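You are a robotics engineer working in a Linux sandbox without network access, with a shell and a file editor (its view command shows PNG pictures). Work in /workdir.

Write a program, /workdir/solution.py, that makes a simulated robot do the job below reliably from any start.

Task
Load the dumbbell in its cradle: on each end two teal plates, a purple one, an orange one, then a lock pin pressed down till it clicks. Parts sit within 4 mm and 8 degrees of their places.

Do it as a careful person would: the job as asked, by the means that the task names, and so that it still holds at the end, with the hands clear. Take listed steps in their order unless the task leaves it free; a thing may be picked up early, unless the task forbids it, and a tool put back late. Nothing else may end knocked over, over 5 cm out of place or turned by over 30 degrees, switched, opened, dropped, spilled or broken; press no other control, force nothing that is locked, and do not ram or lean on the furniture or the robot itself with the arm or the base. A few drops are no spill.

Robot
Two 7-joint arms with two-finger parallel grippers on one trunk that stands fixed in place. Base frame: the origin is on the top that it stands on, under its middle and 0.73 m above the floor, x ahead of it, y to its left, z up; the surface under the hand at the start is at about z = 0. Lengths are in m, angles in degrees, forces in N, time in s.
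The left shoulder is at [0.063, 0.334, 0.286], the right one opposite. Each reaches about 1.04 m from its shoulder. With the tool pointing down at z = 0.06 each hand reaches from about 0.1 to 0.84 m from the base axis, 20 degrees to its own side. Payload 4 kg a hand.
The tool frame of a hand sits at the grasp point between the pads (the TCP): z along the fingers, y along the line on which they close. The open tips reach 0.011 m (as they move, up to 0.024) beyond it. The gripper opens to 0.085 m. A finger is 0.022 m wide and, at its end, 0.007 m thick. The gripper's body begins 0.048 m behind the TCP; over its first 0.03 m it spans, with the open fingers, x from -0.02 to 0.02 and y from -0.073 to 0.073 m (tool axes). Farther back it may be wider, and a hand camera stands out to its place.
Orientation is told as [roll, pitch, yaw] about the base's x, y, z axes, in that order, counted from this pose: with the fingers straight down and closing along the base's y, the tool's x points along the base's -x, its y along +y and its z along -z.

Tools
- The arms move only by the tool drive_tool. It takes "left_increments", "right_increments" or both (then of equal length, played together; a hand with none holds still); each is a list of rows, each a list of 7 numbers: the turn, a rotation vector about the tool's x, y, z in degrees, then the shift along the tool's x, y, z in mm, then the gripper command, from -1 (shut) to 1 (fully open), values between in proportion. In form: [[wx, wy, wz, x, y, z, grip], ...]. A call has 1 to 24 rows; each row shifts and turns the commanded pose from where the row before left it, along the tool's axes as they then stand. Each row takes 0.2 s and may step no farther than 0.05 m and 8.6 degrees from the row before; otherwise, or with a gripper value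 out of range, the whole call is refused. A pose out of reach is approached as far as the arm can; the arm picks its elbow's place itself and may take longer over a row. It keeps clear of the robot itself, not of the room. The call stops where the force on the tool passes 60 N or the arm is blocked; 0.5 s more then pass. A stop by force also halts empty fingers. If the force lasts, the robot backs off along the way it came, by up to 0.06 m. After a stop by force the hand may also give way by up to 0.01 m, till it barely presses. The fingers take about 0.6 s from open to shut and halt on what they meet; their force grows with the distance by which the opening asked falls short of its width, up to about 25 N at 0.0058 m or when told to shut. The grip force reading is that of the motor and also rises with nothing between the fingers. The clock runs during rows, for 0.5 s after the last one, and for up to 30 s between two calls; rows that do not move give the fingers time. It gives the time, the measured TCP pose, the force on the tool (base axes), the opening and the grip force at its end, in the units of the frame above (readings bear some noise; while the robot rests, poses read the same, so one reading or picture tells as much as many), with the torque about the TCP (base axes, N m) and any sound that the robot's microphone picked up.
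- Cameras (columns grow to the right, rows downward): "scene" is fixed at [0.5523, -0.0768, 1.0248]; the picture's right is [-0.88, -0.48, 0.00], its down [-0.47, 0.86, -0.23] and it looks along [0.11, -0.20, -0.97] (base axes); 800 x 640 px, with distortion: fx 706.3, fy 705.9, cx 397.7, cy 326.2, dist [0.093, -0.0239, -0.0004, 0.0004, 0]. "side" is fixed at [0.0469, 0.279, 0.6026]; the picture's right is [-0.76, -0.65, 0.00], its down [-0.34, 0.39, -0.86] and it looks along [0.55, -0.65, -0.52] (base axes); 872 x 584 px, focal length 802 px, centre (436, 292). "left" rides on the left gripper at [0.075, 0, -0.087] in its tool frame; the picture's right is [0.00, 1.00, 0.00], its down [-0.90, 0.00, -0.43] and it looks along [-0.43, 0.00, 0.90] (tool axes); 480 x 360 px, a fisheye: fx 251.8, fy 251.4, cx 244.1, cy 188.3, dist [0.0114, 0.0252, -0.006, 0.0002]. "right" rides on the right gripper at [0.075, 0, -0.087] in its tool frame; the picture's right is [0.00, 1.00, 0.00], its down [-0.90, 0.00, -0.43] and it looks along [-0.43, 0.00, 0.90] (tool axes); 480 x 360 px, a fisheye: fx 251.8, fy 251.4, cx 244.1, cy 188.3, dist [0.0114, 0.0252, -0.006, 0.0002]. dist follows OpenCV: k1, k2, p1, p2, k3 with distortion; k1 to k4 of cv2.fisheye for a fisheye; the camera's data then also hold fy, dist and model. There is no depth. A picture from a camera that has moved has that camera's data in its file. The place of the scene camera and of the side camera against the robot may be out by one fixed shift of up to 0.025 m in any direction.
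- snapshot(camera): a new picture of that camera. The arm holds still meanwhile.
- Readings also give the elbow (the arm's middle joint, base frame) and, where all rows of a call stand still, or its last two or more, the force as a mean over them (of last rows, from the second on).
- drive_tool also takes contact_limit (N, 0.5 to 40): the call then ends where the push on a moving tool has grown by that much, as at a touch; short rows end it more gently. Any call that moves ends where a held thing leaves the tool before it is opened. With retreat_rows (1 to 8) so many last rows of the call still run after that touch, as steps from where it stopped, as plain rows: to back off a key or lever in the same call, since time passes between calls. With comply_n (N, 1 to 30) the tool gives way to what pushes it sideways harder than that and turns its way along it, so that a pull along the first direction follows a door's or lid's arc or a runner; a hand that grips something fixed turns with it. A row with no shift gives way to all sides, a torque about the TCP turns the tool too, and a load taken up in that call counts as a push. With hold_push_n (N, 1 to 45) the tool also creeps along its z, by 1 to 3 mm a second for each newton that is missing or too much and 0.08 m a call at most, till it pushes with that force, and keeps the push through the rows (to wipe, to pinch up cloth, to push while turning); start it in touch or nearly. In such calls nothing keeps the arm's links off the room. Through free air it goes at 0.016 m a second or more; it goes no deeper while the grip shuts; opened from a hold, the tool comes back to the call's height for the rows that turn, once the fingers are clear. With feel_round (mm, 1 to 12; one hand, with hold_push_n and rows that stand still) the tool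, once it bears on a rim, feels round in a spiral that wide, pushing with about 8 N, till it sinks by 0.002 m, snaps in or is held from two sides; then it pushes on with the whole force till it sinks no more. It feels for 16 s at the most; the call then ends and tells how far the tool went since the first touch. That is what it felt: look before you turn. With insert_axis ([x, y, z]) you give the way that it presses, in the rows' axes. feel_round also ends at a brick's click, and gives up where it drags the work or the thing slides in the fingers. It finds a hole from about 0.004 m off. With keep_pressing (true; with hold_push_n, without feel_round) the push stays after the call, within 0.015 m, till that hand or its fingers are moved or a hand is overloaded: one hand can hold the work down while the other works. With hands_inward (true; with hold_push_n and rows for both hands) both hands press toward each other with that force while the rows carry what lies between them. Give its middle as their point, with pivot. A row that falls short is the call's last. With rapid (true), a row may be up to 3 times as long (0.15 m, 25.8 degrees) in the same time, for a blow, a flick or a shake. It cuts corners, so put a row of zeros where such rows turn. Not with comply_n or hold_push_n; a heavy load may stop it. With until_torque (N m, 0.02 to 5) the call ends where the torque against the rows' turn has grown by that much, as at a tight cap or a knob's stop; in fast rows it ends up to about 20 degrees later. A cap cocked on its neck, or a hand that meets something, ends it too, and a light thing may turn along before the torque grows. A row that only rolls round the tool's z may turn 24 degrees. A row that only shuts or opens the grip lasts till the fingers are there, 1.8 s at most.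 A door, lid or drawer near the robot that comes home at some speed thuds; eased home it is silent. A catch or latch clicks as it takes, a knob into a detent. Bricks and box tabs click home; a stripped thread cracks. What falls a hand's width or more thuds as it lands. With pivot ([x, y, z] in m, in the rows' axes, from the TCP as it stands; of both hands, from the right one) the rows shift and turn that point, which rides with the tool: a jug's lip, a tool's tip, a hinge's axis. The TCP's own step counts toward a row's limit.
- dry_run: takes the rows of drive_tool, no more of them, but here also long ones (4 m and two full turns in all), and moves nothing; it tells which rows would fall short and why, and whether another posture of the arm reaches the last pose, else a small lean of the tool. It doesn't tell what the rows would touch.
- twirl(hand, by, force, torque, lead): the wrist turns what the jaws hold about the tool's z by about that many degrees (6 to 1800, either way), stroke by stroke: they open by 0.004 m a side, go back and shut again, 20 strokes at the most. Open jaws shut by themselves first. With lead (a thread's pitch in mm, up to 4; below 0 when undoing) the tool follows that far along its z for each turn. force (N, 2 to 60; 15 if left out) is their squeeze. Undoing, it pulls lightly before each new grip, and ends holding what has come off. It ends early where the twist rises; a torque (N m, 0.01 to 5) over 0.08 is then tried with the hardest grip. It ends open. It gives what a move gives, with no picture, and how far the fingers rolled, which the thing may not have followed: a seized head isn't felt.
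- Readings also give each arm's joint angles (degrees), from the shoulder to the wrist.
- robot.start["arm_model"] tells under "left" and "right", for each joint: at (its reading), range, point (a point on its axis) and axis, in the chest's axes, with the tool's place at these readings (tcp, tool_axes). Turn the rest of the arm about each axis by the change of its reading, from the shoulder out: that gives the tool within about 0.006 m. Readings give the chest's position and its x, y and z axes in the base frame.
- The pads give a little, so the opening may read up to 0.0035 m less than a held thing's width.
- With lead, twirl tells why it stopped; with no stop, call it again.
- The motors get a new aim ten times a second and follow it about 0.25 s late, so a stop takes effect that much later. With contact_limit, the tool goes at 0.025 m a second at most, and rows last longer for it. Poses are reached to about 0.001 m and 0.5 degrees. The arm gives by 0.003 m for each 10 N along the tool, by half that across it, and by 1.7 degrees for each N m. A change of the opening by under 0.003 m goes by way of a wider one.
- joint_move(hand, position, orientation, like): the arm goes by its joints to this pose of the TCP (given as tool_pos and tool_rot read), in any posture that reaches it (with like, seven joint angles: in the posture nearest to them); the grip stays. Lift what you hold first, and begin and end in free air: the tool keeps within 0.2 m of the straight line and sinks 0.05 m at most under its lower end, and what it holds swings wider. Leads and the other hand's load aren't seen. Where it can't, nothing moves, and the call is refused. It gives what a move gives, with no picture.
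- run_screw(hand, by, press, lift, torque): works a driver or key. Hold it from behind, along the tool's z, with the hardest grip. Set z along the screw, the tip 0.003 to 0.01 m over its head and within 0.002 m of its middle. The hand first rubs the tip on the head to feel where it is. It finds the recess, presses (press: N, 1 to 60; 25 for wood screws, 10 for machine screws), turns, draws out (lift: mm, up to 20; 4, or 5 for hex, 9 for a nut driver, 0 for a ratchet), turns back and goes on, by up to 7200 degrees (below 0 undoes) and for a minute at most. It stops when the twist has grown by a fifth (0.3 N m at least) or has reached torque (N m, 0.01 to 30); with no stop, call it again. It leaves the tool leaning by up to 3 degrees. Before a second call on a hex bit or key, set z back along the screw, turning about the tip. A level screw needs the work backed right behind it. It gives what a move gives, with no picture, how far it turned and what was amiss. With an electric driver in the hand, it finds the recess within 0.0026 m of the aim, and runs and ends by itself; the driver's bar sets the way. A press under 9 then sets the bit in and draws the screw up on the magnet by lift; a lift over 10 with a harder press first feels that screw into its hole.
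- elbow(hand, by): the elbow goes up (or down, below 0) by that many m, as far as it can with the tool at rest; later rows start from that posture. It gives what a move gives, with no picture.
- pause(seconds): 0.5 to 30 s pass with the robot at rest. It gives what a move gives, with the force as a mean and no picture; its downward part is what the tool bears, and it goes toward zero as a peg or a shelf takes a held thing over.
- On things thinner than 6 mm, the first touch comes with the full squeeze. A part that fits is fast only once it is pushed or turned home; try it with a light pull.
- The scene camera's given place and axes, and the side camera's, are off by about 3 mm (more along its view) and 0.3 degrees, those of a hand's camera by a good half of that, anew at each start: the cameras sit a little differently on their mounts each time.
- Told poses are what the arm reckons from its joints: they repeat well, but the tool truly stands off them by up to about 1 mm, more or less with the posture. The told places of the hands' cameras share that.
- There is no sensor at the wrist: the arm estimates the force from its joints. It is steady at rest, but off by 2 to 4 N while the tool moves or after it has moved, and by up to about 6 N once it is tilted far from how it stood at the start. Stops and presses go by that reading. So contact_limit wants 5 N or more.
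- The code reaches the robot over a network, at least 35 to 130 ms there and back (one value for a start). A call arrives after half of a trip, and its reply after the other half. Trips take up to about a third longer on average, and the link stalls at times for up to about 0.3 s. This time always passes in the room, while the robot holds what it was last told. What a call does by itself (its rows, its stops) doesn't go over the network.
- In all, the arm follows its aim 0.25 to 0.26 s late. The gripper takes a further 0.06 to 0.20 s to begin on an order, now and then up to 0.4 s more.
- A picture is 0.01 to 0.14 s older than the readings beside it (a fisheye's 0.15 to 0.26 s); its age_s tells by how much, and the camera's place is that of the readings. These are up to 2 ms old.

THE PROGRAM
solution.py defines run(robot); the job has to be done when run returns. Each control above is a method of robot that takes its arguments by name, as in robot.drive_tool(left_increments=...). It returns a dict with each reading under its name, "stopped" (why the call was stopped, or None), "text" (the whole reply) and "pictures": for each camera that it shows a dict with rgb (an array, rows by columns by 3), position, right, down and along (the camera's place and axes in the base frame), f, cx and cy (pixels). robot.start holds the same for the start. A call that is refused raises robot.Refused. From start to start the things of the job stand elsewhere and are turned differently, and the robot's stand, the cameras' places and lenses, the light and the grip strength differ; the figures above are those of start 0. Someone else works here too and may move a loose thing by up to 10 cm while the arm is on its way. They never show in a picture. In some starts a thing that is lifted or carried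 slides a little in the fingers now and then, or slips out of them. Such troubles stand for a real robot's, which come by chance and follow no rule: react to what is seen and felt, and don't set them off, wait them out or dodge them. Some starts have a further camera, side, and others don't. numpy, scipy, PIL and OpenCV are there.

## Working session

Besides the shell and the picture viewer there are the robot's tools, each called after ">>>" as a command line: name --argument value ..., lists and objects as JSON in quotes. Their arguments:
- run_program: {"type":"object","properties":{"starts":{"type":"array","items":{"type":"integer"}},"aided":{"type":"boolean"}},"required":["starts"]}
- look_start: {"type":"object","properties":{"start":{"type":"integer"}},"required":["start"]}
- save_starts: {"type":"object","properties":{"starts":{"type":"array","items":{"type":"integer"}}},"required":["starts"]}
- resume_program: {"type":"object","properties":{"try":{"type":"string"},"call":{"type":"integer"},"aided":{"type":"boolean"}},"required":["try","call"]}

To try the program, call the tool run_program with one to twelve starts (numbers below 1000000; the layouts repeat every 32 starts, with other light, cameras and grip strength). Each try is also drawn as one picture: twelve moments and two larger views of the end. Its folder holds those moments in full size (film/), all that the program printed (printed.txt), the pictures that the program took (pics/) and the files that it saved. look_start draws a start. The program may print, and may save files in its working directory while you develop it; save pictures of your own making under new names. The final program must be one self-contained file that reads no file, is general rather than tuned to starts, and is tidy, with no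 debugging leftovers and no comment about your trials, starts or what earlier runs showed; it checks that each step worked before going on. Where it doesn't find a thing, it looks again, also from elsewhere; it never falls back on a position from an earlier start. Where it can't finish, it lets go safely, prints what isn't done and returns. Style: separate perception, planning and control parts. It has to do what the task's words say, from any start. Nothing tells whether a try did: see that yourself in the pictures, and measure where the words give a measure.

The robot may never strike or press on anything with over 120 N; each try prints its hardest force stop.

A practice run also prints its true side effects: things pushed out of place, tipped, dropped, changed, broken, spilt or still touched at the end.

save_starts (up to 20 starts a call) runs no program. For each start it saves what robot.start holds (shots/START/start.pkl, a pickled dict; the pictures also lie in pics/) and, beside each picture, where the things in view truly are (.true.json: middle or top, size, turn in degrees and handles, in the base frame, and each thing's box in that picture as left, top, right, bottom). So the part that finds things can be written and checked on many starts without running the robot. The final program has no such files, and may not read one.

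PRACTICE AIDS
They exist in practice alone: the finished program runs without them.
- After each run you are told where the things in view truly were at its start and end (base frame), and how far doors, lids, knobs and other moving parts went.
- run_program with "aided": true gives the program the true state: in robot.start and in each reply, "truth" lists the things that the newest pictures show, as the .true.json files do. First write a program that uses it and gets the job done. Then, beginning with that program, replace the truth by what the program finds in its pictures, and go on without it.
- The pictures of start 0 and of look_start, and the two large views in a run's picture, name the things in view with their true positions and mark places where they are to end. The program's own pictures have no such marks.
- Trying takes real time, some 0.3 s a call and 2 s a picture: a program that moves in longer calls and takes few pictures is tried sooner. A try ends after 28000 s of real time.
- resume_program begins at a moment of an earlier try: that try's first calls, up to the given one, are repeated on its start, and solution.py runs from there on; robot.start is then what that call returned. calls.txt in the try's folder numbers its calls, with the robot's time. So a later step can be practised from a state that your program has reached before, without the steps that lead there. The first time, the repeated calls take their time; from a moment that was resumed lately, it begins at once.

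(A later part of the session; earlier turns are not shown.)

>>> run_program --starts '[1,2,4,6,10,12,13,15,16,19,24,26]' --aided true

```text
start 1: the program ran to its end; ended at 289 s after 160 calls; force stops 0; side effects: none; picture: runs/020_start1/film.png
truly, at the start (base frame, m): dumbbell bar middle [0.482, -0.365, 0.032], turned 177.0 degrees; large weight plate middle [0.261, -0.264, 0.054], turned -89.0 degrees; large weight plate middle [0.351, -0.262, 0.054], turned -89.0 degrees; medium weight plate middle [0.306, -0.263, 0.044], turned -89.0 degrees; small weight plate middle [0.216, -0.265, 0.037], turned -89.0 degrees; large weight plate middle [0.667, -0.267, 0.054], turned -87.0 degrees; large weight plate middle [0.801, -0.26, 0.054], turned -87.0 degrees; medium weight plate middle [0.712, -0.265, 0.044], turned -87.0 degrees; small weight plate middle [0.756, -0.262, 0.037], turned -87.0 degrees; lock pin middle [0.476, -0.209, 0.021], turned -13.0 degrees; lock pin middle [0.596, -0.237, 0.021], turned 38.0 degrees; bar rest middle [0.482, -0.365, 0.019], turned 177.0 degrees; dumbbell leaflet middle [0.419, -0.76, 0.133], turned 180.0 degrees; plate rack middle [0.306, -0.263, 0.019], turned -179.0 degrees; plate rack middle [0.712, -0.265, 0.019], turned -177.0 degrees
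truly, at the end (base frame, m): dumbbell bar middle [0.482, -0.365, 0.032], turned 177.0 degrees; large weight plate middle [0.261, -0.264, 0.054], turned -89.0 degrees; large weight plate middle [0.29, -0.428, 0.006], turned 73.0 degrees; medium weight plate middle [0.306, -0.263, 0.044], turned -89.0 degrees; small weight plate middle [0.216, -0.265, 0.037], turned -89.0 degrees; large weight plate middle [0.667, -0.267, 0.054], turned -87.0 degrees; large weight plate middle [0.801, -0.26, 0.054], turned -87.0 degrees; medium weight plate middle [0.712, -0.265, 0.044], turned -87.0 degrees; small weight plate middle [0.756, -0.262, 0.037], turned -87.0 degrees; lock pin middle [0.476, -0.209, 0.021], turned -13.0 degrees; lock pin middle [0.596, -0.237, 0.021], turned 38.0 degrees; plate rack middle [0.306, -0.263, 0.019], turned -179.0 degrees; bar rest middle [0.482, -0.365, 0.019], turned 177.0 degrees
Not done: the bar is not seated in the cradle; the near end lacks plates (teal, teal, purple, orange); the near end is not locked; the far end lacks plates (teal, teal, purple, orange); the far end is not locked.
real 409 s, cpu 24 s

start 2: the program ran to its end; ended at 140 s after 75 calls; force stops 0; side effects: none; picture: runs/020_start2/film.png
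truly, at the start (base frame, m): dumbbell bar middle [0.548, -0.402, 0.031], turned 80.0 degrees; large weight plate middle [0.322, -0.262, 0.054], turned -95.0 degrees; large weight plate middle [0.411, -0.269, 0.054], turned -95.0 degrees; medium weight plate middle [0.366, -0.266, 0.044], turned -95.0 degrees; small weight plate middle [0.277, -0.258, 0.037], turned -95.0 degrees; large weight plate middle [0.672, -0.254, 0.054], turned -94.0 degrees; large weight plate middle [0.807, -0.263, 0.054], turned -94.0 degrees; medium weight plate middle [0.717, -0.257, 0.044], turned -94.0 degrees; small weight plate middle [0.762, -0.26, 0.037], turned -94.0 degrees; lock pin middle [0.439, -0.366, 0.021], turned -5.0 degrees; lock pin middle [0.742, -0.334, 0.021], turned 12.0 degrees; dumbbell leaflet middle [0.455, -0.708, 0.133], turned -177.0 degrees; plate rack middle [0.366, -0.266, 0.019], turned 175.0 degrees; bar rest middle [0.54, -0.355, 0.019], turned 180.0 degrees
truly, at the end (base frame, m): 
                                               ~~~~~~~~~~~~~~^^^^^^^^^^^^
  File "solution.py", line 2516, in _succeeds
    action()
    ~~~~~~^^
  File "solution.py", line 2575, in _work_x
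    w.put_down();plate,flat=_locate(self,plate,plate.position)
                            ~~~~~~~^^^^^^^^^^^^^^^^^^^^^^^^^^^
  File "solution.py", line 2545, in _locate
    x=min(T,key=lambda x:np.linalg.norm(x['centre']-where));flat=abs(wrapped(x['tilt'],180))<5
ValueError: min() iterable argument is empty

real 254 s, cpu 21 s

start 4: the program ran to its end; ended at 670 s after 384 calls; force stops 0; side effects: none; picture: runs/020_start4/film.png
truly, at the start (base frame, m): dumbbell bar middle [0.531, -0.326, 0.031], turned 85.0 degrees; large weight plate middle [0.297, -0.251, 0.054], turned -94.0 degrees; large weight plate middle [0.387, -0.257, 0.054], turned -94.0 degrees; medium weight plate middle [0.342, -0.254, 0.044], turned -94.0 degrees; small weight plate middle [0.252, -0.247, 0.037], turned -94.0 degrees; large weight plate middle [0.693, -0.281, 0.054], turned -101.0 degrees; large weight plate middle [0.825, -0.308, 0.054], turned -101.0 degrees; medium weight plate middle [0.737, -0.29, 0.044], turned -101.0 degrees; small weight plate middle [0.781, -0.299, 0.037], turned -101.0 degrees; lock pin middle [0.45, -0.157, 0.021], turned -130.0 degrees; lock pin middle [0.623, -0.18, 0.021], turned 176.0 degrees; dumbbell leaflet middle [0.436, -0.676, 0.133], turned -171.0 degrees; bar rest middle [0.54, -0.305, 0.019], turned 180.0 degrees; plate rack middle [0.737, -0.29, 0.019], turned 169.0 degrees; plate rack middle [0.342, -0.254, 0.019], turned 176.0 degrees
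truly, at the end (base frame, m): dumbbell bar middle [0.531, -0.326, 0.031], turned 85.0 degrees; large weight plate middle [0.369, -0.379, 0.006], turned -153.0 degrees; large weight plate middle [0.27, -0.375, 0.045], turned 90.0 degrees; medium weight plate middle [0.342, -0.254, 0.045], turned -94.0 degrees; small weight plate middle [0.252, -0.248, 0.038], turned -94.0 degrees; large weight plate middle [0.693, -0.281, 0.054], turned -101.0 degrees; large weight plate middle [0.825, -0.308, 0.054], turned -101.0 degrees; medium weight plate middle [0.737, -0.29, 0.044], turned -101.0 degrees; small weight plate middle [0.781, -0.299, 0.037], turned -101.0 degrees; lock pin middle [0.45, -0.157, 0.021], turned -130.0 degrees; lock pin middle [0.623, -0.18, 0.021], turned 176.0 degrees; plate rack middle [0.342, -0.254, 0.019], turned 176.0 degrees; bar rest middle [0.54, -0.305, 0.019], turned 180.0 degrees; dumbbell leaflet middle [0.436, -0.676, 0.133], turned -171.0 degrees; plate rack middle [0.737, -0.29, 0.019], turned 169.0 degrees
Setback: the right arm fell short by 46 mm and 0 degrees.
Setback: the right arm fell short by 57 mm and 1 degrees.
Setback: the right arm fell short by 56 mm and 0 degrees.
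Setback: the right arm fell short by 10 mm and 1 degrees.
Setback: the right arm fell short by 56 mm and 0 degrees.
Setback: the right arm fell short by 56 mm and 0 degrees.
Setback: the right arm fell short by 54 mm and 0 degrees.
Setback: the right arm fell short by 61 mm and 0 degrees.
Setback: the right arm fell short by 30 mm and 20 degrees.
Setback: the right arm fell short by 56 mm and 0 degrees.
Setback: the right arm fell short by 57 mm and 1 degrees.
Setback: the right arm fell short by 86 mm and 0 degrees.
Setback: the right arm fell short by 26 mm and 29 degrees.
Setback: the right arm fell short by 55 mm and 1 degrees.
Setback: the right arm fell short by 54 mm and 1 degrees.
Setback: the right arm fell short by 79 mm and 0 degrees.
Setback: the right arm fell short by 54 mm and 1 degrees.
Not done: the bar is not seated in the cradle; the near end lacks plates (teal, teal, purple, orange); the near end is not locked; the far end lacks plates (teal, teal, purple, orange); the far end is not locked.
real 926 s, cpu 49 s

start 6: the program ran to its end; ended at 148 s after 84 calls; force stops 0; side effects: none; picture: runs/020_start6/film.png
truly, at the start (base frame, m): dumbbell bar middle [0.533, -0.398, 0.032], turned 179.0 degrees; large weight plate middle [0.295, -0.325, 0.054], turned -90.0 degrees; large weight plate middle [0.385, -0.325, 0.054], turned -90.0 degrees; medium weight plate middle [0.34, -0.325, 0.044], turned -90.0 degrees; small weight plate middle [0.25, -0.325, 0.037], turned -90.0 degrees; large weight plate middle [0.659, -0.314, 0.054], turned -87.0 degrees; large weight plate middle [0.794, -0.308, 0.054], turned -87.0 degrees; medium weight plate middle [0.704, -0.312, 0.044], turned -87.0 degrees; small weight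 plate middle [0.749, -0.31, 0.037], turned -87.0 degrees; lock pin middle [0.434, -0.268, 0.021], turned 7.0 degrees; lock pin middle [0.718, -0.487, 0.009], turned 177.0 degrees; dumbbell leaflet middle [0.515, -0.795, 0.133], turned -179.0 degrees; bar rest middle [0.533, -0.398, 0.019], turned 179.0 degrees; plate rack middle [0.704, -0.312, 0.019], turned -177.0 degrees; plate rack middle [0.34, -0.325, 0.019], turned 180.0 degrees
truly, at the end (base frame, m): 
                                               ~~~~~~~~~~~~~~^^^^^^^^^^^^
  File "solution.py", line 2516, in _succeeds
    action()
    ~~~~~~^^
  File "solution.py", line 2575, in _work_x
    w.put_down();plate,flat=_locate(self,plate,plate.position)
                            ~~~~~~~^^^^^^^^^^^^^^^^^^^^^^^^^^^
  File "solution.py", line 2545, in _locate
    x=min(T,key=lambda x:np.linalg.norm(x['centre']-where));flat=abs(wrapped(x['tilt'],180))<5
ValueError: min() iterable argument is empty

real 260 s, cpu 22 s

start 10: the program ran to its end; ended at 451 s after 253 calls; force stops 0; side effects: none; picture: runs/020_start10/film.png
truly, at the start (base frame, m): dumbbell bar middle [0.538, -0.314, 0.032], turned 178.0 degrees; large weight plate middle [0.331, -0.207, 0.054], turned -91.0 degrees; large weight plate middle [0.421, -0.209, 0.054], turned -91.0 degrees; medium weight plate middle [0.376, -0.208, 0.044], turned -91.0 degrees; small weight plate middle [0.286, -0.207, 0.037], turned -91.0 degrees; large weight plate middle [0.695, -0.239, 0.054], turned -90.0 degrees; large weight plate middle [0.83, -0.238, 0.054], turned -90.0 degrees; medium weight plate middle [0.74, -0.239, 0.044], turned -90.0 degrees; small weight plate middle [0.785, -0.239, 0.037], turned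 -90.0 degrees; lock pin middle [0.439, -0.378, 0.021], turned 112.0 degrees; lock pin middle [0.724, -0.166, 0.021], turned 71.0 degrees; dumbbell leaflet middle [0.492, -0.655, 0.133], turned 173.0 degrees; bar rest middle [0.538, -0.314, 0.019], turned 178.0 degrees; plate rack middle [0.376, -0.208, 0.019], turned 179.0 degrees; plate rack middle [0.74, -0.239, 0.019], turned -180.0 degrees
truly, at the end (base frame, m): dumbbell bar middle [0.538, -0.314, 0.032], turned 178.0 degrees; large weight plate middle [0.31, -0.316, 0.045], turned -90.0 degrees; large weight plate middle [0.27, -0.404, 0.045], turned 90.0 degrees; medium weight plate middle [0.376, -0.208, 0.044], turned -91.0 degrees; small weight plate middle [0.286, -0.207, 0.037], turned -91.0 degrees; large weight plate middle [0.695, -0.239, 0.054], turned -90.0 degrees; large weight plate middle [0.83, -0.238, 0.054], turned -90.0 degrees; medium weight plate middle [0.74, -0.239, 0.044], turned -90.0 degrees; small weight plate middle [0.785, -0.239, 0.037], turned -90.0 degrees; lock pin middle [0.439, -0.378, 0.021], turned 112.0 degrees; lock pin middle [0.724, -0.166, 0.021], turned 71.0 degrees; plate rack middle [0.376, -0.208, 0.019], turned 179.0 degrees; bar rest middle [0.538, -0.314, 0.019], turned 178.0 degrees; dumbbell leaflet middle [0.492, -0.655, 0.133], turned 173.0 degrees
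Setback: the teal plate is not where it should be.
Not done: the bar is not seated in the cradle; the near end lacks plates (teal, teal, purple, orange); the near end is not locked; the far end lacks plates (teal, teal, purple, orange); the far end is not locked.
real 620 s, cpu 35 s

start 12: the program ran to its end; ended at 343 s after 191 calls; force stops 0; side effects: none; picture: runs/020_start12/film.png
truly, at the start (base frame, m): dumbbell bar middle [0.578, -0.33, 0.032], turned 180.0 degrees; large weight plate middle [0.272, -0.222, 0.054], turned -94.0 degrees; large weight plate middle [0.362, -0.227, 0.054], turned -94.0 degrees; medium weight plate middle [0.317, -0.225, 0.044], turned -94.0 degrees; small weight plate middle [0.227, -0.219, 0.037], turned -94.0 degrees; large weight plate middle [0.71, -0.211, 0.054], turned -91.0 degrees; large weight plate middle [0.845, -0.214, 0.054], turned -91.0 degrees; medium weight plate middle [0.755, -0.212, 0.044], turned -91.0 degrees; small weight plate middle [0.8, -0.213, 0.037], turned -91.0 degrees; lock pin middle [0.509, -0.235, 0.009], turned 174.0 degrees; lock pin middle [0.657, -0.153, 0.021], turned -112.0 degrees; dumbbell leaflet middle [0.476, -0.615, 0.133], turned -175.0 degrees; bar rest middle [0.578, -0.33, 0.019], turned 180.0 degrees; plate rack middle [0.317, -0.225, 0.019], turned 176.0 degrees; plate rack middle [0.755, -0.212, 0.019], turned 179.0 degrees
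truly, at the end (base frame, m): dumbbell bar middle [0.578, -0.33, 0.032], turned 180.0 degrees; large weight plate middle [0.272, -0.222, 0.054], turned -94.0 degrees; large weight plate middle [0.32, -0.422, 0.006], turned 68.0 degrees; medium weight plate middle [0.317, -0.225, 0.044], turned -94.0 degrees; small weight plate middle [0.227, -0.219, 0.037], turned -94.0 degrees; large weight plate middle [0.71, -0.211, 0.054], turned -91.0 degrees; large weight plate middle [0.845, -0.214, 0.054], turned -91.0 degrees; medium weight plate middle [0.755, -0.212, 0.044], turned -91.0 degrees; small weight plate middle [0.8, -0.213, 0.037], turned -91.0 degrees; lock pin middle [0.509, -0.235, 0.009], turned 174.0 degrees; lock pin middle [0.657, -0.153, 0.021], turned -112.0 degrees; plate rack middle [0.317, -0.225, 0.019], turned 176.0 degrees; dumbbell leaflet middle [0.476, -0.615, 0.133], turned -175.0 degrees; bar rest middle [0.578, -0.33, 0.019], turned 180.0 degrees
Not done: the bar is not seated in the cradle; the near end lacks plates (teal, teal, purple, orange); the near end is not locked; the far end lacks plates (teal, teal, purple, orange); the far end is not locked.
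real 500 s, cpu 26 s

start 13: the program ran to its end; ended at 315 s after 178 calls; force stops 0; side effects: none; picture: runs/020_start13/film.png
truly, at the start (base frame, m): dumbbell bar middle [0.542, -0.353, 0.031], turned -82.0 degrees; large weight plate middle [0.301, -0.246, 0.054], turned -104.0 degrees; large weight plate middle [0.388, -0.268, 0.054], turned -104.0 degrees; medium weight plate middle [0.344, -0.257, 0.044], turned -104.0 degrees; small weight plate middle [0.257, -0.235, 0.037], turned -104.0 degrees; large weight plate middle [0.701, -0.19, 0.054], turned -91.0 degrees; large weight plate middle [0.836, -0.192, 0.054], turned -91.0 degrees; medium weight plate middle [0.746, -0.191, 0.044], turned -91.0 degrees; small weight plate middle [0.791, -0.191, 0.037], turned -91.0 degrees; lock pin middle [0.477, -0.169, 0.021], turned -136.0 degrees; lock pin middle [0.722, -0.31, 0.021], turned -124.0 degrees; dumbbell leaflet middle [0.511, -0.605, 0.133], turned 176.0 degrees; bar rest middle [0.54, -0.305, 0.019], turned 180.0 degrees; plate rack middle [0.344, -0.257, 0.019], turned 166.0 degrees
truly, at the end (base frame, m): dumbbell bar middle [0.542, -0.353, 0.031], turned -82.0 degrees; large weight plate middle [0.301, -0.246, 0.055], turned -104.0 degrees; large weight plate middle [0.294, -0.374, 0.006], turned -43.0 degrees; medium weight plate middle [0.344, -0.257, 0.044], turned -104.0 degrees; small weight plate middle [0.257, -0.235, 0.037], turned -104.0 degrees; large weight plate middle [0.701, -0.19, 0.054], turned -91.0 degrees; large weight plate middle [0.836, -0.192, 0.054], turned -91.0 degrees; medium weight plate middle [0.746, -0.191, 0.044], turned -91.0 degrees; small weight plate middle [0.791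, -0.191, 0.037], turned -91.0 degrees; lock pin middle [0.477, -0.169, 0.021], turned -136.0 degrees; lock pin middle [0.722, -0.31, 0.021], turned -124.0 degrees; plate rack middle [0.344, -0.257, 0.019], turned 166.0 degrees; dumbbell leaflet middle [0.511, -0.605, 0.133], turned 176.0 degrees; bar rest middle [0.54, -0.305, 0.019], turned 180.0 degrees
Not done: the bar is not seated in the cradle; the near end lacks plates (teal, teal, purple, orange); the near end is not locked; the far end lacks plates (teal, teal, purple, orange); the far end is not locked.
real 448 s, cpu 25 s

start 15: the program ran to its end; ended at 555 s after 306 calls; force stops 0; side effects: none; picture: runs/020_start15/film.png
truly, at the start (base frame, m): dumbbell bar middle [0.571, -0.336, 0.02], turned -174.0 degrees; large weight plate middle [0.39, -0.193, 0.054], turned -92.0 degrees; large weight plate middle [0.48, -0.195, 0.054], turned -92.0 degrees; medium weight plate middle [0.435, -0.194, 0.044], turned -92.0 degrees; small weight plate middle [0.345, -0.191, 0.037], turned -92.0 degrees; large weight plate middle [0.68, -0.204, 0.054], turned -85.0 degrees; large weight plate middle [0.814, -0.193, 0.054], turned -85.0 degrees; medium weight plate middle [0.725, -0.201, 0.044], turned -85.0 degrees; small weight plate middle [0.77, -0.197, 0.037], turned -85.0 degrees; lock pin middle [0.515, -0.222, 0.019], turned -86.0 degrees; lock pin middle [0.632, -0.278, 0.021], turned -104.0 degrees; dumbbell leaflet middle [0.468, -0.621, 0.133], turned 169.0 degrees; plate rack middle [0.435, -0.194, 0.019], turned 178.0 degrees; bar rest middle [0.539, -0.29, 0.019], turned -178.0 degrees
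truly, at the end (base frame, m): dumbbell bar middle [0.571, -0.336, 0.02], turned -174.0 degrees; large weight plate middle [0.361, -0.412, 0.006], turned 94.0 degrees; large weight plate middle [0.269, -0.336, 0.044], turned -90.0 degrees; medium weight plate middle [0.435, -0.194, 0.045], turned -92.0 degrees; small weight plate middle [0.345, -0.191, 0.038], turned -92.0 degrees; large weight plate middle [0.68, -0.204, 0.054], turned -85.0 degrees; large weight plate middle [0.814, -0.193, 0.054], turned -85.0 degrees; medium weight plate middle [0.725, -0.201, 0.044], turned -85.0 degrees; small weight plate middle [0.77, -0.197, 0.037], turned -85.0 degrees; lock pin middle [0.515, -0.221, 0.019], turned -85.0 degrees; lock pin middle [0.632, -0.278, 0.021], turned -104.0 degrees; plate rack middle [0.435, -0.194, 0.019], turned 178.0 degrees; dumbbell leaflet middle [0.468, -0.621, 0.133], turned 169.0 degrees; bar rest middle [0.539, -0.29, 0.019], turned -178.0 degrees
Setback: the right arm fell short by 29 mm and 0 degrees.
Not done: the bar is not seated in the cradle; the near end lacks plates (teal, teal, purple, orange); the near end is not locked; the far end lacks plates (teal, teal, purple, orange); the far end is not locked.
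real 722 s, cpu 35 s

start 16: the program ran to its end; ended at 414 s after 229 calls; force stops 0; side effects: none; picture: runs/020_start16/film.png
truly, at the start (base frame, m): dumbbell bar middle [0.622, -0.333, 0.02], turned -178.0 degrees; large weight plate middle [0.288, -0.239, 0.054], turned -73.0 degrees; large weight plate middle [0.374, -0.212, 0.054], turned -73.0 degrees; medium weight plate middle [0.331, -0.225, 0.044], turned -73.0 degrees; small weight plate middle [0.245, -0.252, 0.037], turned -73.0 degrees; large weight plate middle [0.695, -0.225, 0.054], turned -90.0 degrees; large weight plate middle [0.83, -0.225, 0.054], turned -90.0 degrees; medium weight plate middle [0.74, -0.225, 0.044], turned -90.0 degrees; small weight plate middle [0.785, -0.225, 0.037], turned -90.0 degrees; lock pin middle [0.469, -0.217, 0.009], turned -174.0 degrees; lock pin middle [0.711, -0.155, 0.021], turned 157.0 degrees; dumbbell leaflet middle [0.446, -0.621, 0.133], turned -178.0 degrees; bar rest middle [0.533, -0.284, 0.019], turned 180.0 degrees; plate rack middle [0.331, -0.225, 0.019], turned -163.0 degrees; plate rack middle [0.74, -0.225, 0.019], turned 180.0 degrees
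truly, at the end (base frame, m): dumbbell bar middle [0.622, -0.333, 0.02], turned -178.0 degrees; large weight plate middle [0.288, -0.239, 0.054], turned -73.0 degrees; large weight plate middle [0.257, -0.48, 0.006], turned -113.0 degrees; medium weight plate middle [0.331, -0.225, 0.044], turned -73.0 degrees; small weight plate middle [0.245, -0.252, 0.037], turned -73.0 degrees; large weight plate middle [0.695, -0.225, 0.054], turned -90.0 degrees; large weight plate middle [0.83, -0.225, 0.054], turned -90.0 degrees; medium weight plate middle [0.74, -0.225, 0.044], turned -90.0 degrees; small weight plate middle [0.785, -0.225, 0.037], turned -90.0 degrees; lock pin middle [0.469, -0.217, 0.009], turned -174.0 degrees; lock pin middle [0.711, -0.155, 0.021], turned 157.0 degrees; plate rack middle [0.331, -0.225, 0.019], turned -163.0 degrees; dumbbell leaflet middle [0.446, -0.621, 0.133], turned -178.0 degrees; bar rest middle [0.533, -0.284, 0.019], turned 180.0 degrees
Not done: the bar is not seated in the cradle; the near end lacks plates (teal, teal, purple, orange); the near end is not locked; the far end lacks plates (teal, teal, purple, orange); the far end is not locked.
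real 537 s, cpu 31 s

start 19: the program ran to its end; ended at 297 s after 165 calls; force stops 0; side effects: none; picture: runs/020_start19/film.png
truly, at the start (base frame, m): dumbbell bar middle [0.572, -0.301, 0.032], turned 179.0 degrees; large weight plate middle [0.334, -0.207, 0.054], turned -85.0 degrees; large weight plate middle [0.423, -0.199, 0.054], turned -85.0 degrees; medium weight plate middle [0.378, -0.203, 0.044], turned -85.0 degrees; small weight plate middle [0.289, -0.212, 0.037], turned -85.0 degrees; large weight plate middle [0.664, -0.203, 0.054], turned -96.0 degrees; large weight plate middle [0.799, -0.217, 0.054], turned -96.0 degrees; medium weight plate middle [0.709, -0.208, 0.044], turned -96.0 degrees; small weight plate middle [0.754, -0.213, 0.037], turned -96.0 degrees; lock pin middle [0.437, -0.378, 0.021], turned -20.0 degrees; lock pin middle [0.629, -0.386, 0.021], turned -12.0 degrees; dumbbell leaflet middle [0.476, -0.581, 0.133], turned 176.0 degrees; bar rest middle [0.572, -0.301, 0.019], turned 179.0 degrees; plate rack middle [0.378, -0.203, 0.019], turned -175.0 degrees; plate rack middle [0.709, -0.208, 0.019], turned 174.0 degrees
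truly, at the end (base frame, m): 
Setback: the right arm fell short by 28 mm and 0 degrees.
                                               ~~~~~~~~~~~~~~^^^^^^^^^^^^
  File "solution.py", line 2516, in _succeeds
    action()
    ~~~~~~^^
  File "solution.py", line 2575, in _work_x
    w.put_down();plate,flat=_locate(self,plate,plate.position)
                            ~~~~~~~^^^^^^^^^^^^^^^^^^^^^^^^^^^
  File "solution.py", line 2545, in _locate
    x=min(T,key=lambda x:np.linalg.norm(x['centre']-where));flat=abs(wrapped(x['tilt'],180))<5
ValueError: min() iterable argument is empty

real 465 s, cpu 34 s

start 24: the program ran to its end; ended at 1108 s after 621 calls; force stops 0; side effects: none; picture: runs/020_start24/film.png
truly, at the start (base frame, m): dumbbell bar middle [0.521, -0.3, 0.032], turned -177.0 degrees; large weight plate middle [0.266, -0.227, 0.054], turned -90.0 degrees; large weight plate middle [0.356, -0.228, 0.054], turned -90.0 degrees; medium weight plate middle [0.311, -0.228, 0.044], turned -90.0 degrees; small weight plate middle [0.221, -0.227, 0.037], turned -90.0 degrees; large weight plate middle [0.688, -0.197, 0.054], turned -86.0 degrees; large weight plate middle [0.823, -0.189, 0.054], turned -86.0 degrees; medium weight plate middle [0.733, -0.194, 0.044], turned -86.0 degrees; small weight plate middle [0.778, -0.192, 0.037], turned -86.0 degrees; lock pin middle [0.369, -0.152, 0.021], turned 100.0 degrees; lock pin middle [0.627, -0.354, 0.021], turned 88.0 degrees; dumbbell leaflet middle [0.42, -0.648, 0.133], turned -174.0 degrees; bar rest middle [0.521, -0.3, 0.019], turned -177.0 degrees; plate rack middle [0.311, -0.228, 0.019], turned 180.0 degrees
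truly, at the end (base frame, m): dumbbell bar middle [0.521, -0.3, 0.032], turned -177.0 degrees; large weight plate middle [0.266, -0.227, 0.054], turned -90.0 degrees; large weight plate middle [0.269, -0.396, 0.045], turned 90.0 degrees; medium weight plate middle [0.311, -0.228, 0.045], turned -90.0 degrees; small weight plate middle [0.221, -0.227, 0.038], turned -90.0 degrees; large weight plate middle [0.688, -0.197, 0.054], turned -86.0 degrees; large weight plate middle [0.823, -0.189, 0.054], turned -86.0 degrees; medium weight plate middle [0.733, -0.194, 0.044], turned -86.0 degrees; small weight plate middle [0.778, -0.192, 0.037], turned -86.0 degrees; lock pin middle [0.369, -0.152, 0.021], turned 100.0 degrees; lock pin middle [0.627, -0.354, 0.021], turned 88.0 degrees; plate rack middle [0.311, -0.228, 0.019], turned 180.0 degrees; dumbbell leaflet middle [0.42, -0.648, 0.133], turned -174.0 degrees; bar rest middle [0.521, -0.3, 0.019], turned -177.0 degrees
Setback: the right arm fell short by 42 mm and 0 degrees.
Setback: the right arm fell short by 57 mm and 0 degrees.
Setback: the right arm fell short by 57 mm and 1 degrees.
Setback: the teal plate is not where it should be.
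Setback: the right arm fell short by 17 mm and 0 degrees.
Setback: the right arm fell short by 18 mm and 0 degrees.
Setback: the right arm fell short by 13 mm and 0 degrees.
Setback: the right arm fell short by 26 mm and 0 degrees.
Setback: the right arm fell short by 18 mm and 0 degrees.
Setback: the right arm fell short by 11 mm and 1 degrees.
Setback: the right arm fell short by 12 mm and 1 degrees.
Setback: the right arm fell short by 11 mm and 0 degrees.
Setback: the right arm fell short by 12 mm and 1 degrees.
Setback: the right arm fell short by 12 mm and 0 degrees.
Setback: the right arm fell short by 25 mm and 0 degrees.
Setback: the right arm fell short by 11 mm and 0 degrees.
Not done: the bar is not seated in the cradle; the near end lacks plates (teal, teal, purple, orange); the near end is not locked; the far end lacks plates (teal, teal, purple, orange); the far end is not locked.
real 1318 s, cpu 89 s

start 26: the program ran to its end; ended at 324 s after 177 calls; force stops 0; side effects: none; picture: runs/020_start26/film.png
truly, at the start (base frame, m): dumbbell bar middle [0.533, -0.318, 0.032], turned 177.0 degrees; large weight plate middle [0.274, -0.206, 0.054], turned -102.0 degrees; large weight plate middle [0.362, -0.225, 0.054], turned -102.0 degrees; medium weight plate middle [0.318, -0.215, 0.044], turned -102.0 degrees; small weight plate middle [0.23, -0.196, 0.037], turned -102.0 degrees; large weight plate middle [0.608, -0.203, 0.054], turned -98.0 degrees; large weight plate middle [0.742, -0.222, 0.054], turned -98.0 degrees; medium weight plate middle [0.653, -0.209, 0.044], turned -98.0 degrees; small weight plate middle [0.697, -0.216, 0.037], turned -98.0 degrees; lock pin middle [0.48, -0.223, 0.021], turned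 157.0 degrees; lock pin middle [0.731, -0.322, 0.021], turned -150.0 degrees; dumbbell leaflet middle [0.52, -0.709, 0.133], turned -177.0 degrees; plate rack middle [0.318, -0.215, 0.019], turned 168.0 degrees; bar rest middle [0.533, -0.318, 0.019], turned 177.0 degrees; plate rack middle [0.653, -0.209, 0.019], turned 172.0 degrees
truly, at the end (base frame, m): dumbbell bar middle [0.533, -0.318, 0.032], turned 177.0 degrees; large weight plate middle [0.274, -0.206, 0.054], turned -102.0 degrees; large weight plate middle [0.322, -0.411, 0.006], turned -44.0 degrees; medium weight plate middle [0.318, -0.215, 0.044], turned -102.0 degrees; small weight plate middle [0.23, -0.196, 0.037], turned -102.0 degrees; large weight plate middle [0.608, -0.203, 0.054], turned -98.0 degrees; large weight plate middle [0.742, -0.222, 0.054], turned -98.0 degrees; medium weight plate middle [0.653, -0.209, 0.044], turned -98.0 degrees; small weight plate middle [0.697, -0.216, 0.037], turned -98.0 degrees; lock pin middle [0.48, -0.223, 0.021], turned 157.0 degrees; lock pin middle [0.731, -0.322, 0.021], turned -150.0 degrees; plate rack middle [0.318, -0.215, 0.019], turned 168.0 degrees; bar rest middle [0.533, -0.318, 0.019], turned 177.0 degrees
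Not done: the bar is not seated in the cradle; the near end lacks plates (teal, teal, purple, orange); the near end is not locked; the far end lacks plates (teal, teal, purple, orange); the far end is not locked.
real 465 s, cpu 25 s
```

```bash
cd /workdir; cat /tmp/plan.txt | tail -40; grep -h TRIAL runs/020_start*/log.txt | head -80
```

```text
1 1 t3 ok bar>cradle t1 . t0 . t3 . t1 . p3 . p0 . o4 . o0 . pin>bar pin>bar . .
2 1 t2 ok bar>cradle t0 . t0 . t2 . t1 . p1 . p0 . o3 . o1 . pin>bar pin>bar . .
0 1 t7 ok pin>bench pin>bench(y162 l0 s567|y180 l0 s684 sh0 c3.0) bar>cradle t0 . t0 . t2 . HAUL[-20.   1.] t2 . p1 . p0 . o3 . o2 . pin>rack(y225 l40 s434|y296 l50 s686 sh12 c0.0) pin>bar pin>rack(y270 l30 s716|y272 l60 s556 sh14 c0.0) pin>bar . . HAUL[20. -1.]
3 1 t7 ok bar>cradle(y184 l0 s500|y180 l11 s500 sh0 c2.5) bar>cradle(y180 l45 s500|y180 l45 s571 sh4 c0.0) bar>cradle t1 . t0 . t3 . HAUL[-30.  -4.] [4s] t1 . p2 . p0 . o4 . o0 . pin>bar pin>bar . . HAUL[30.  4.]
3 -1 t7 ok bar>cradle(y184 l0 s500|y180 l11 s521 sh0 c2.5) bar>cradle(y180 l45 s571|y180 l45 s500 sh0 c0.0) t1 . t0 . t3 . HAUL[-30.  -4.] [4s] t1 . p2 . p0 . o4 . o0 . pin>bar pin>bar . . HAUL[30.  4.]
4 1 t3 ok bar>cradle(y265 l15 s559|y180 l15 s533 sh0 c2.5) t0 . t0 . t2 . t2 . p2 . p0 . o3 . o2 . pin>bar pin>bar . .
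5 1 t3 ok pin>rack bar>cradle t1 . t0 . t3 . t1 . p2 . p0 . o4 . o1 . pin>bar pin>bar . .
6 1 t3 ok bar>cradle t1 . t0 . t3 . t1 . p1 . p0 . o4 . o0 . pin>bar pin>rack(y87 l40 s673|y270 l50 s454 sh12 c0.0) pin>bar . .
7 1 t5 ok bar>cradle t0 . t0 . t4 . HAUL[-30.   0.] t1 . p2 . p0 . o5 . o1 . pin>bar pin>bar . . HAUL[30. -0.]
8 1 t8 ok pin>rack bar>cradle t0 . t0 . t0 . HAUL[-46.  20.] [4s] t2 . p0 . p0 . o0 . o2 . pin>bar pin>bar(y255 l7 s577|y180 l7 s668 sh0 c0.0) . . HAUL[ 46. -20.]
9 1 t5 ok bar>cradle t0 . t0 . t3 . t1 . p2 . p0 . o3 . o0 . pin>bar(y255 l7 s681|y180 l7 s377 sh0 c0.0) pin>bench(y70 l0 s354|y180 l15 s397 sh0 c6.0) pin>rack(y90 l40 s385|y284 l50 s637 sh12 c0.0) pin>bar . .
11 1 t6 ok pin>rack bar>cradle t0 . t0 . t2 . HAUL[-40.   3.] [3s] t2 . p1 . p0 . o2 . o1 . pin>bar pin>bar . . HAUL[40. -3.]
10 1 t8 ok pin>bench(y202 l15 s465|y180 l15 s362 sh0 c0.0) bar>cradle t0 . t0 . t1 . HAUL[-40.   0.] [3s] t1 . p0 . p0 . o2 . o1 . pin>bar pin>bench(y180 l0 s293|y135 l15 s309 sh2 c3.8) pin>rack(y135 l40 s450|y285 l50 s637 sh12 c0.0) pin>bar . . HAUL[40. -0.]
12 1 t8 ok bar>cradle t1 . t0 . t2 . HAUL[-50.   1.] [4s] t1 . p2 . p0 . o3 . o1 . pin>bar pin>rack(y84 l30 s536|y266 l60 s537 sh14 c0.0) pin>bar . . HAUL[50. -1.]
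13 1 t6 ok bar>cradle t0 . t0 . t2 . HAUL[-40.   1.] [3s] t2 . p1 . p0 . o3 . o1 . pin>bar pin>bar . . HAUL[40. -1.]
14 -1 t3 ok bar>cradle(y210 l25 s443|y180 l48 s498 sh0 c2.5) bar>cradle(y180 l45 s571|y180 l45 s501 sh0 c0.0) t1 . t0 . t2 . t2 . p2 . p0 . o3 . o2 . pin>bar pin>bar . .
14 1 t3 ok bar>cradle(y210 l25 s310|y180 l48 s581 sh0 c1.5) bar>cradle(y180 l45 s501|y180 l45 s571 sh0 c0.0) t1 . t0 . t2 . t2 . p2 . p0 . o3 . o2 . pin>bar pin>bar . .
15 -1 t7 ok bar>cradle(y186 l5 s503|y180 l6 s498 sh0 c4.0) bar>cradle(y180 l45 s572|y180 l45 s501 sh0 c0.0) t0 . t0 . t0 . HAUL[-30.  -3.] t1 . p0 . p0 . o1 . o1 . pin>bar pin>bench(y94 l0 s460|y180 l15 s398 sh0 c6.0) pin>rack(y90 l50 s371|y283 l40 s521 sh11 c4.8) pin>bar . . HAUL[30.  3.]
15 1 t7 ok bar>cradle(y186 l5 s503|y180 l16 s482 sh0 c4.0) bar>cradle(y180 l45 s501|y180 l45 s572 sh0 c0.0) t0 . t0 . t0 . HAUL[-30.  -3.] t1 . p0 . p0 . o1 . o1 . pin>bar pin>bench(y94 l0 s460|y180 l15 s398 sh0 c6.0) pin>rack(y90 l50 s371|y283 l40 s521 sh11 c4.8) pin>bar . . HAUL[30.  3.]
16 1 t8 ok bar>cradle(y182 l15 s567|y180 l30 s543 sh0 c0.5) t0 . t0 . t2 . HAUL[-30.   0.] [3s] t1 . p2 . p0 . o4 . o1 . pin>bar pin>bench(y186 l0 s419|y180 l15 s360 sh0 c4.6) pin>rack(y270 l40 s346|y285 l50 s643 sh12 c0.0) pin>bar . . HAUL[30. -0.]
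16 -1 t8 ok bar>cradle(y182 l10 s565|y180 l55 s515 sh0 c0.5) t0 . t0 . t2 . HAUL[-30.   0.] t1 . p2 . p0 . o4 . o1 . pin>bar pin>bench(y186 l0 s419|y180 l15 s360 sh0 c4.6) pin>rack(y270 l40 s346|y285 l50 s643 sh12 c0.0) pin>bar . . HAUL[30. -0.]
18 1 t6 ok bar>bench(y277 l0 s473|y135 l0 s325 sh0 c6.0) bar>cradle(y135 l15 s344|y180 l15 s489 sh0 c0.5) t0 . t0 . t3 . HAUL[-20.   1.] t1 . p0 . p0 . o4 . o1 . pin>bar pin>bar . . HAUL[20. -1.]
17 1 t9 ok pin>rack(y255 l7 s351|y236 l7 s429 sh14 c0.0) pin>bench bar>cradle(y265 l0 s496|y179 l0 s496 sh0 c2.0) t0 . t0 . t2 . HAUL[-38. -12.] [4s] t1 . p1 . p0 . o3 . o1 . pin>bar pin>rack(y135 l40 s526|y266 l50 s523 sh12 c0.0) pin>bar . . HAUL[38. 12.]
19 1 t5 ok pin>rack pin>rack(y258 l30 s579|y279 l60 s667 sh10 c4.8) bar>cradle t0 . t0 . t1 . t2 . p0 . p0 . o2 . o1 . pin>bar pin>bar . .
20 1 t3 ok pin>rack(y137 l33 s331|y274 l60 s478 sh10 c4.8) bar>cradle t1 . t0 . t3 . t1 . p2 . p0 . o4 . o0 . pin>bar pin>bar . .
21 1 t4 ok pin>rack bar>cradle t0 . t0 . t2 . HAUL[-20.   1.] t1 . p1 . p0 . o3 . o1 . pin>bar pin>bar . . HAUL[20. -1.]
22 1 t3 ok bar>cradle t0 . t0 . t2 . t2 . p1 . p0 . o3 . o1 . pin>bar(y240 l7 s357|y180 l7 s436 sh0 c0.0) pin>bar(y255 l7 s684|y180 l7 s571 sh0 c0.0) . .
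23 1 t6 ok bar>cradle t0 . t0 . t2 . t2 . p2 . p0 . o4 . o2 . pin>bar pin>bench(y72 l0 s367|y180 l15 s379 sh0 c6.0) pin>rack(y90 l30 s352|y278 l60 s654 sh14 c0.0) pin>bar . .
24 1 t7 ok pin>rack bar>cradle t1 . t0 . t3 . HAUL[-40.  -3.] [3s] t1 . p2 . p0 . o3 . o1 . pin>bar pin>bar . . HAUL[40.  3.]
26 1 t3 ok bar>cradle t1 . t1 . t2 . t0 . p1 . p0 . o2 . o0 . pin>bar pin>bar . .
27 1 t4 ok pin>rack bar>cradle t1 . t0 . t3 . t0 . p1 . p0 . o4 . o0 . pin>bar pin>bar . .
25 1 t17 ok pin>bench(y120 l15 s447|y135 l15 s350 sh0 c0.0) bar>cradle t0 . t0 . t2 . pin>rack(y270 l0 s589|y264 l0 s403 sh6 c0.0) [7s] HAUL[-50.   0.] [4s] t1 . p1 . p0 . o3 . o1 . pin>bar pin>rack(y135 l30 s421|y285 l60 s649 sh14 c0.0) pin>bar . . HAUL[50. -0.]
28 1 t12 ok bar>cradle(y179 l0 s545|y180 l0 s537 sh0 c2.0) t0 . t0 . t3 . HAUL[-70.   2.] [7s] t1 . p0 . p0 . o3 . o0 . pin>bar pin>bar . . HAUL[70. -2.]
29 1 t4 ok pin>rack bar>cradle t1 . t0 . t2 . t2 . p2 . p0 . o3 . o1 . pin>bar(y225 l7 s352|y180 l7 s435 sh0 c0.0) pin>bar . .
30 1 t32 ok pin>bench(y182 l0 s562|y180 l0 s686 sh0 c2.0) bar>cradle t0 . t0 . t2 . HAUL[-30.   3.] [11s] teal>bar(y266 l21 s713|y270 l0 s590 sh20 c2.5) [3s] . p1 . p0 . o3 . o2 . pin>bar pin>rack(y90 l40 s694|y275 l50 s514 sh12 c0.0) pin>bar . . HAUL[30. -3.]
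31 1 t48 ok bar>cradle t0 . t0 . t1 . HAUL[-40.  -1.] [22s] teal>bar(y271 l5 s710|y269 l20 s663 sh20 c2.5) [3s] . p0 . p0 . o2 . o0 . pin>bar pin>rack(y306 l40 s563|y286 l50 s660 sh12 c3.5) .(y180 l0 s529) [3s] HAUL[40.  1.] [4s] pin>bar(y256 l7 s592|y180 l7 s688 sh0 c0.5) M1.2 [4s] .
TRIAL dip 4 FAIL z 50 the right arm was stopped: stopped in row 4 (right hand): the held thing left the tool; the commanded pose is now the measured one
TRIAL dip 5 FAIL z 49 the right arm was stopped: stopped in row 4 (right hand): the held thing left the tool; the commanded pose is now the measured one
TRIAL dip 6 FAIL z 34 the fingers met something on their way down
TRIAL dip 3 FAIL z 54 the right arm was stopped: stopped in row 4 (right hand): the held thing left the tool; the commanded pose is now the measured one
TRIAL dip 4 FAIL z 67 the right arm was stopped: stopped in row 6 (right hand): the held thing left the tool; the commanded pose is now the measured one
TRIAL dip 5 FAIL z 49 the right arm was stopped: stopped in row 4 (right hand): the held thing left the tool; the commanded pose is now the measured one
TRIAL dip 6 FAIL z 50 the right arm was stopped: stopped in row 4 (right hand): the held thing left the tool; the commanded pose is now the measured one
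TRIAL dip 3 FAIL z 46 the right arm was stopped: stopped in row 3 (right hand): the held thing left the tool; the commanded pose is now the measured one
TRIAL dip 5 FAIL z 46 the right arm was stopped: stopped in row 3 (right hand): the held thing left the tool; the commanded pose is now the measured one
TRIAL dip 6 ok
TRIAL dip 3 FAIL z 46 the right arm was stopped: stopped in row 3 (right hand): the held thing left the tool; the commanded pose is now the measured one
TRIAL dip 4 ok
TRIAL dip 5 FAIL z 51 the right arm was stopped: stopped in row 4 (right hand): the held thing left the tool; the commanded pose is now the measured one
TRIAL dip 6 ok
TRIAL dip 3 FAIL z 44 the right arm was stopped: stopped in row 3 (right hand): the held thing left the tool; the commanded pose is now the measured one
TRIAL dip 4 ok
TRIAL dip 5 FAIL z 51 the right arm was stopped: stopped in row 4 (right hand): the held thing left the tool; the commanded pose is now the measured one
TRIAL dip 6 ok
TRIAL dip 3 FAIL z 36 the fingers did not close on the teal plate
TRIAL dip 4 FAIL z 47 the right arm was stopped: stopped in row 3 (right hand): the held thing left the tool; the commanded pose is now the measured one
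TRIAL dip 5 FAIL z 49 the right arm was stopped: stopped in row 4 (right hand): the held thing left the tool; the commanded pose is now the measured one
TRIAL dip 6 ok
TRIAL dip 3 FAIL z 36 the fingers did not close on the teal plate
TRIAL dip 4 FAIL z 48 the right arm was stopped: stopped in row 3 (right hand): the held thing left the tool; the commanded pose is now the measured one
TRIAL dip 3 FAIL z 46 the right arm was stopped: stopped in row 3 (right hand): the held thing left the tool; the commanded pose is now the measured one
TRIAL dip 4 ok
TRIAL dip 5 FAIL z 50 the right arm was stopped: stopped in row 4 (right hand): the held thing left the tool; the commanded pose is now the measured one
TRIAL dip 6 FAIL z 54 the right arm was stopped: stopped in row 4 (right hand): the held thing left the tool; the commanded pose is now the measured one
TRIAL dip 3 FAIL z 36 the fingers did not close on the teal plate
TRIAL dip 4 FAIL z 50 the right arm was stopped: stopped in row 4 (right hand): the held thing left the tool; the commanded pose is now the measured one
TRIAL dip 5 FAIL z 50 the right arm was stopped: stopped in row 4 (right hand): the held thing left the tool; the commanded pose is now the measured one
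TRIAL dip 6 FAIL z 53 the right arm was stopped: stopped in row 4 (right hand): the held thing left the tool; the commanded pose is now the measured one
TRIAL dip 4 ok
TRIAL dip 5 ok
TRIAL dip 6 ok
TRIAL dip 3 FAIL z 36 the fingers did not close on the teal plate
TRIAL dip 4 ok
TRIAL dip 5 ok
TRIAL dip 6 FAIL z 61 the right arm was stopped: stopped in row 5 (right hand): the held thing left the tool; the commanded pose is now the measured one
TRIAL dip 3 FAIL z 46 the right arm was stopped: stopped in row 4 (right hand): the held thing left the tool; the commanded pose is now the measured one
TRIAL dip 6 FAIL z 75 the teal plate is not where it should be
TRIAL dip 3 FAIL z 46 the right arm was stopped: stopped in row 3 (right hand): the held thing left the tool; the commanded pose is now the measured one
TRIAL dip 4 FAIL z 48 the right arm was stopped: stopped in row 3 (right hand): the held thing left the tool; the commanded pose is now the measured one
TRIAL dip 5 FAIL z 49 the right arm was stopped: stopped in row 4 (right hand): the held thing left the tool; the commanded pose is now the measured one
TRIAL dip 6 FAIL z 53 the right arm was stopped: stopped in row 4 (right hand): the held thing left the tool; the commanded pose is now the measured one
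TRIAL dip 3 FAIL z 49 the right arm was stopped: stopped in row 3 (right hand): the held thing left the tool; the commanded pose is now the measured one
TRIAL dip 4 FAIL z 52 the right arm was stopped: stopped in row 4 (right hand): the held thing left the tool; the commanded pose is now the measured one
TRIAL dip 5 FAIL z 70 the right arm was stopped: stopped in row 23 (right hand): the held thing left the tool; the commanded pose is now the measured one
TRIAL dip 6 FAIL z 50 the right arm was stopped: stopped in row 4 (right hand): the held thing left the tool; the commanded pose is now the measured one
TRIAL dip 3 FAIL z 45 the right arm was stopped: stopped in row 3 (right hand): the held thing left the tool; the commanded pose is now the measured one
TRIAL dip 4 FAIL z 48 the right arm was stopped: stopped in row 3 (right hand): the held thing left the tool; the commanded pose is now the measured one
TRIAL dip 5 FAIL z 31 the fingers did not close on the teal plate
TRIAL dip 6 FAIL z 102 the right arm was stopped: stopped in row 18 (right hand): the held thing left the tool; the commanded pose is now the measured one
    w.perform(step);_log('TRIAL dip',round(BORE_DIP*1e3),'ok');flat=False
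TRIAL dip 3 FAIL z 33 the fingers did not close on the teal plate
TRIAL dip 4 FAIL z 48 the right arm was stopped: stopped in row 3 (right hand): the held thing left the tool; the commanded pose is now the measured one
    w.perform(step);_log('TRIAL dip',round(BORE_DIP*1e3),'ok');flat=False
TRIAL dip 5 FAIL z 51 the right arm was stopped: stopped in row 4 (right hand): the held thing left the tool; the commanded pose is now the measured one
TRIAL dip 6 FAIL z 72 the teal plate is not where it should be
TRIAL dip 6 FAIL z 53 the right arm was stopped: stopped in row 4 (right hand): the held thing left the tool; the commanded pose is now the measured one
TRIAL dip 3 FAIL z 63 the right arm was stopped: stopped in row 1 (right hand): the held thing left the tool; the commanded pose is now the measured one
TRIAL dip 4 FAIL z 74 the teal plate is not where it should be
TRIAL dip 6 FAIL z 50 the right arm was stopped: stopped in row 4 (right hand): the held thing left the tool; the commanded pose is now the measured one
TRIAL dip 3 FAIL z 43 the right arm was stopped: stopped in row 3 (right hand): the held thing left the tool; the commanded pose is now the measured one
TRIAL dip 4 FAIL z 47 the right arm was stopped: stopped in row 3 (right hand): the held thing left the tool; the commanded pose is now the measured one
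TRIAL dip 5 FAIL z 52 the right arm was stopped: stopped in row 4 (right hand): the held thing left the tool; the commanded pose is now the measured one
TRIAL dip 6 ok
TRIAL dip 3 FAIL z 42 the right arm was stopped: stopped in row 3 (right hand): the held thing left the tool; the commanded pose is now the measured one
TRIAL dip 4 FAIL z 46 the right arm was stopped: stopped in row 3 (right hand): the held thing left the tool; the commanded pose is now the measured one
TRIAL dip 5 FAIL z 51 the right arm was stopped: stopped in row 4 (right hand): the held thing left the tool; the commanded pose is now the measured one
TRIAL dip 5 ok
TRIAL dip 6 ok
TRIAL dip 3 FAIL z 58 the right arm was stopped: stopped in row 4 (right hand): the held thing left the tool; the commanded pose is now the measured one
TRIAL dip 4 FAIL z 75 the teal plate is not where it should be
TRIAL dip 5 ok
TRIAL dip 6 FAIL z 75 the teal plate is not where it should be
TRIAL dip 4 FAIL z 162 the right arm fell short by 18 mm and 19 degrees
TRIAL dip 6 FAIL z 59 the right arm was stopped: stopped in row 5 (right hand): the held thing left the tool; the commanded pose is now the measured one
TRIAL dip 3 FAIL z 36 the fingers did not close on the teal plate
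    w.perform(step);_log('TRIAL dip',round(BORE_DIP*1e3),'ok');flat=False
```

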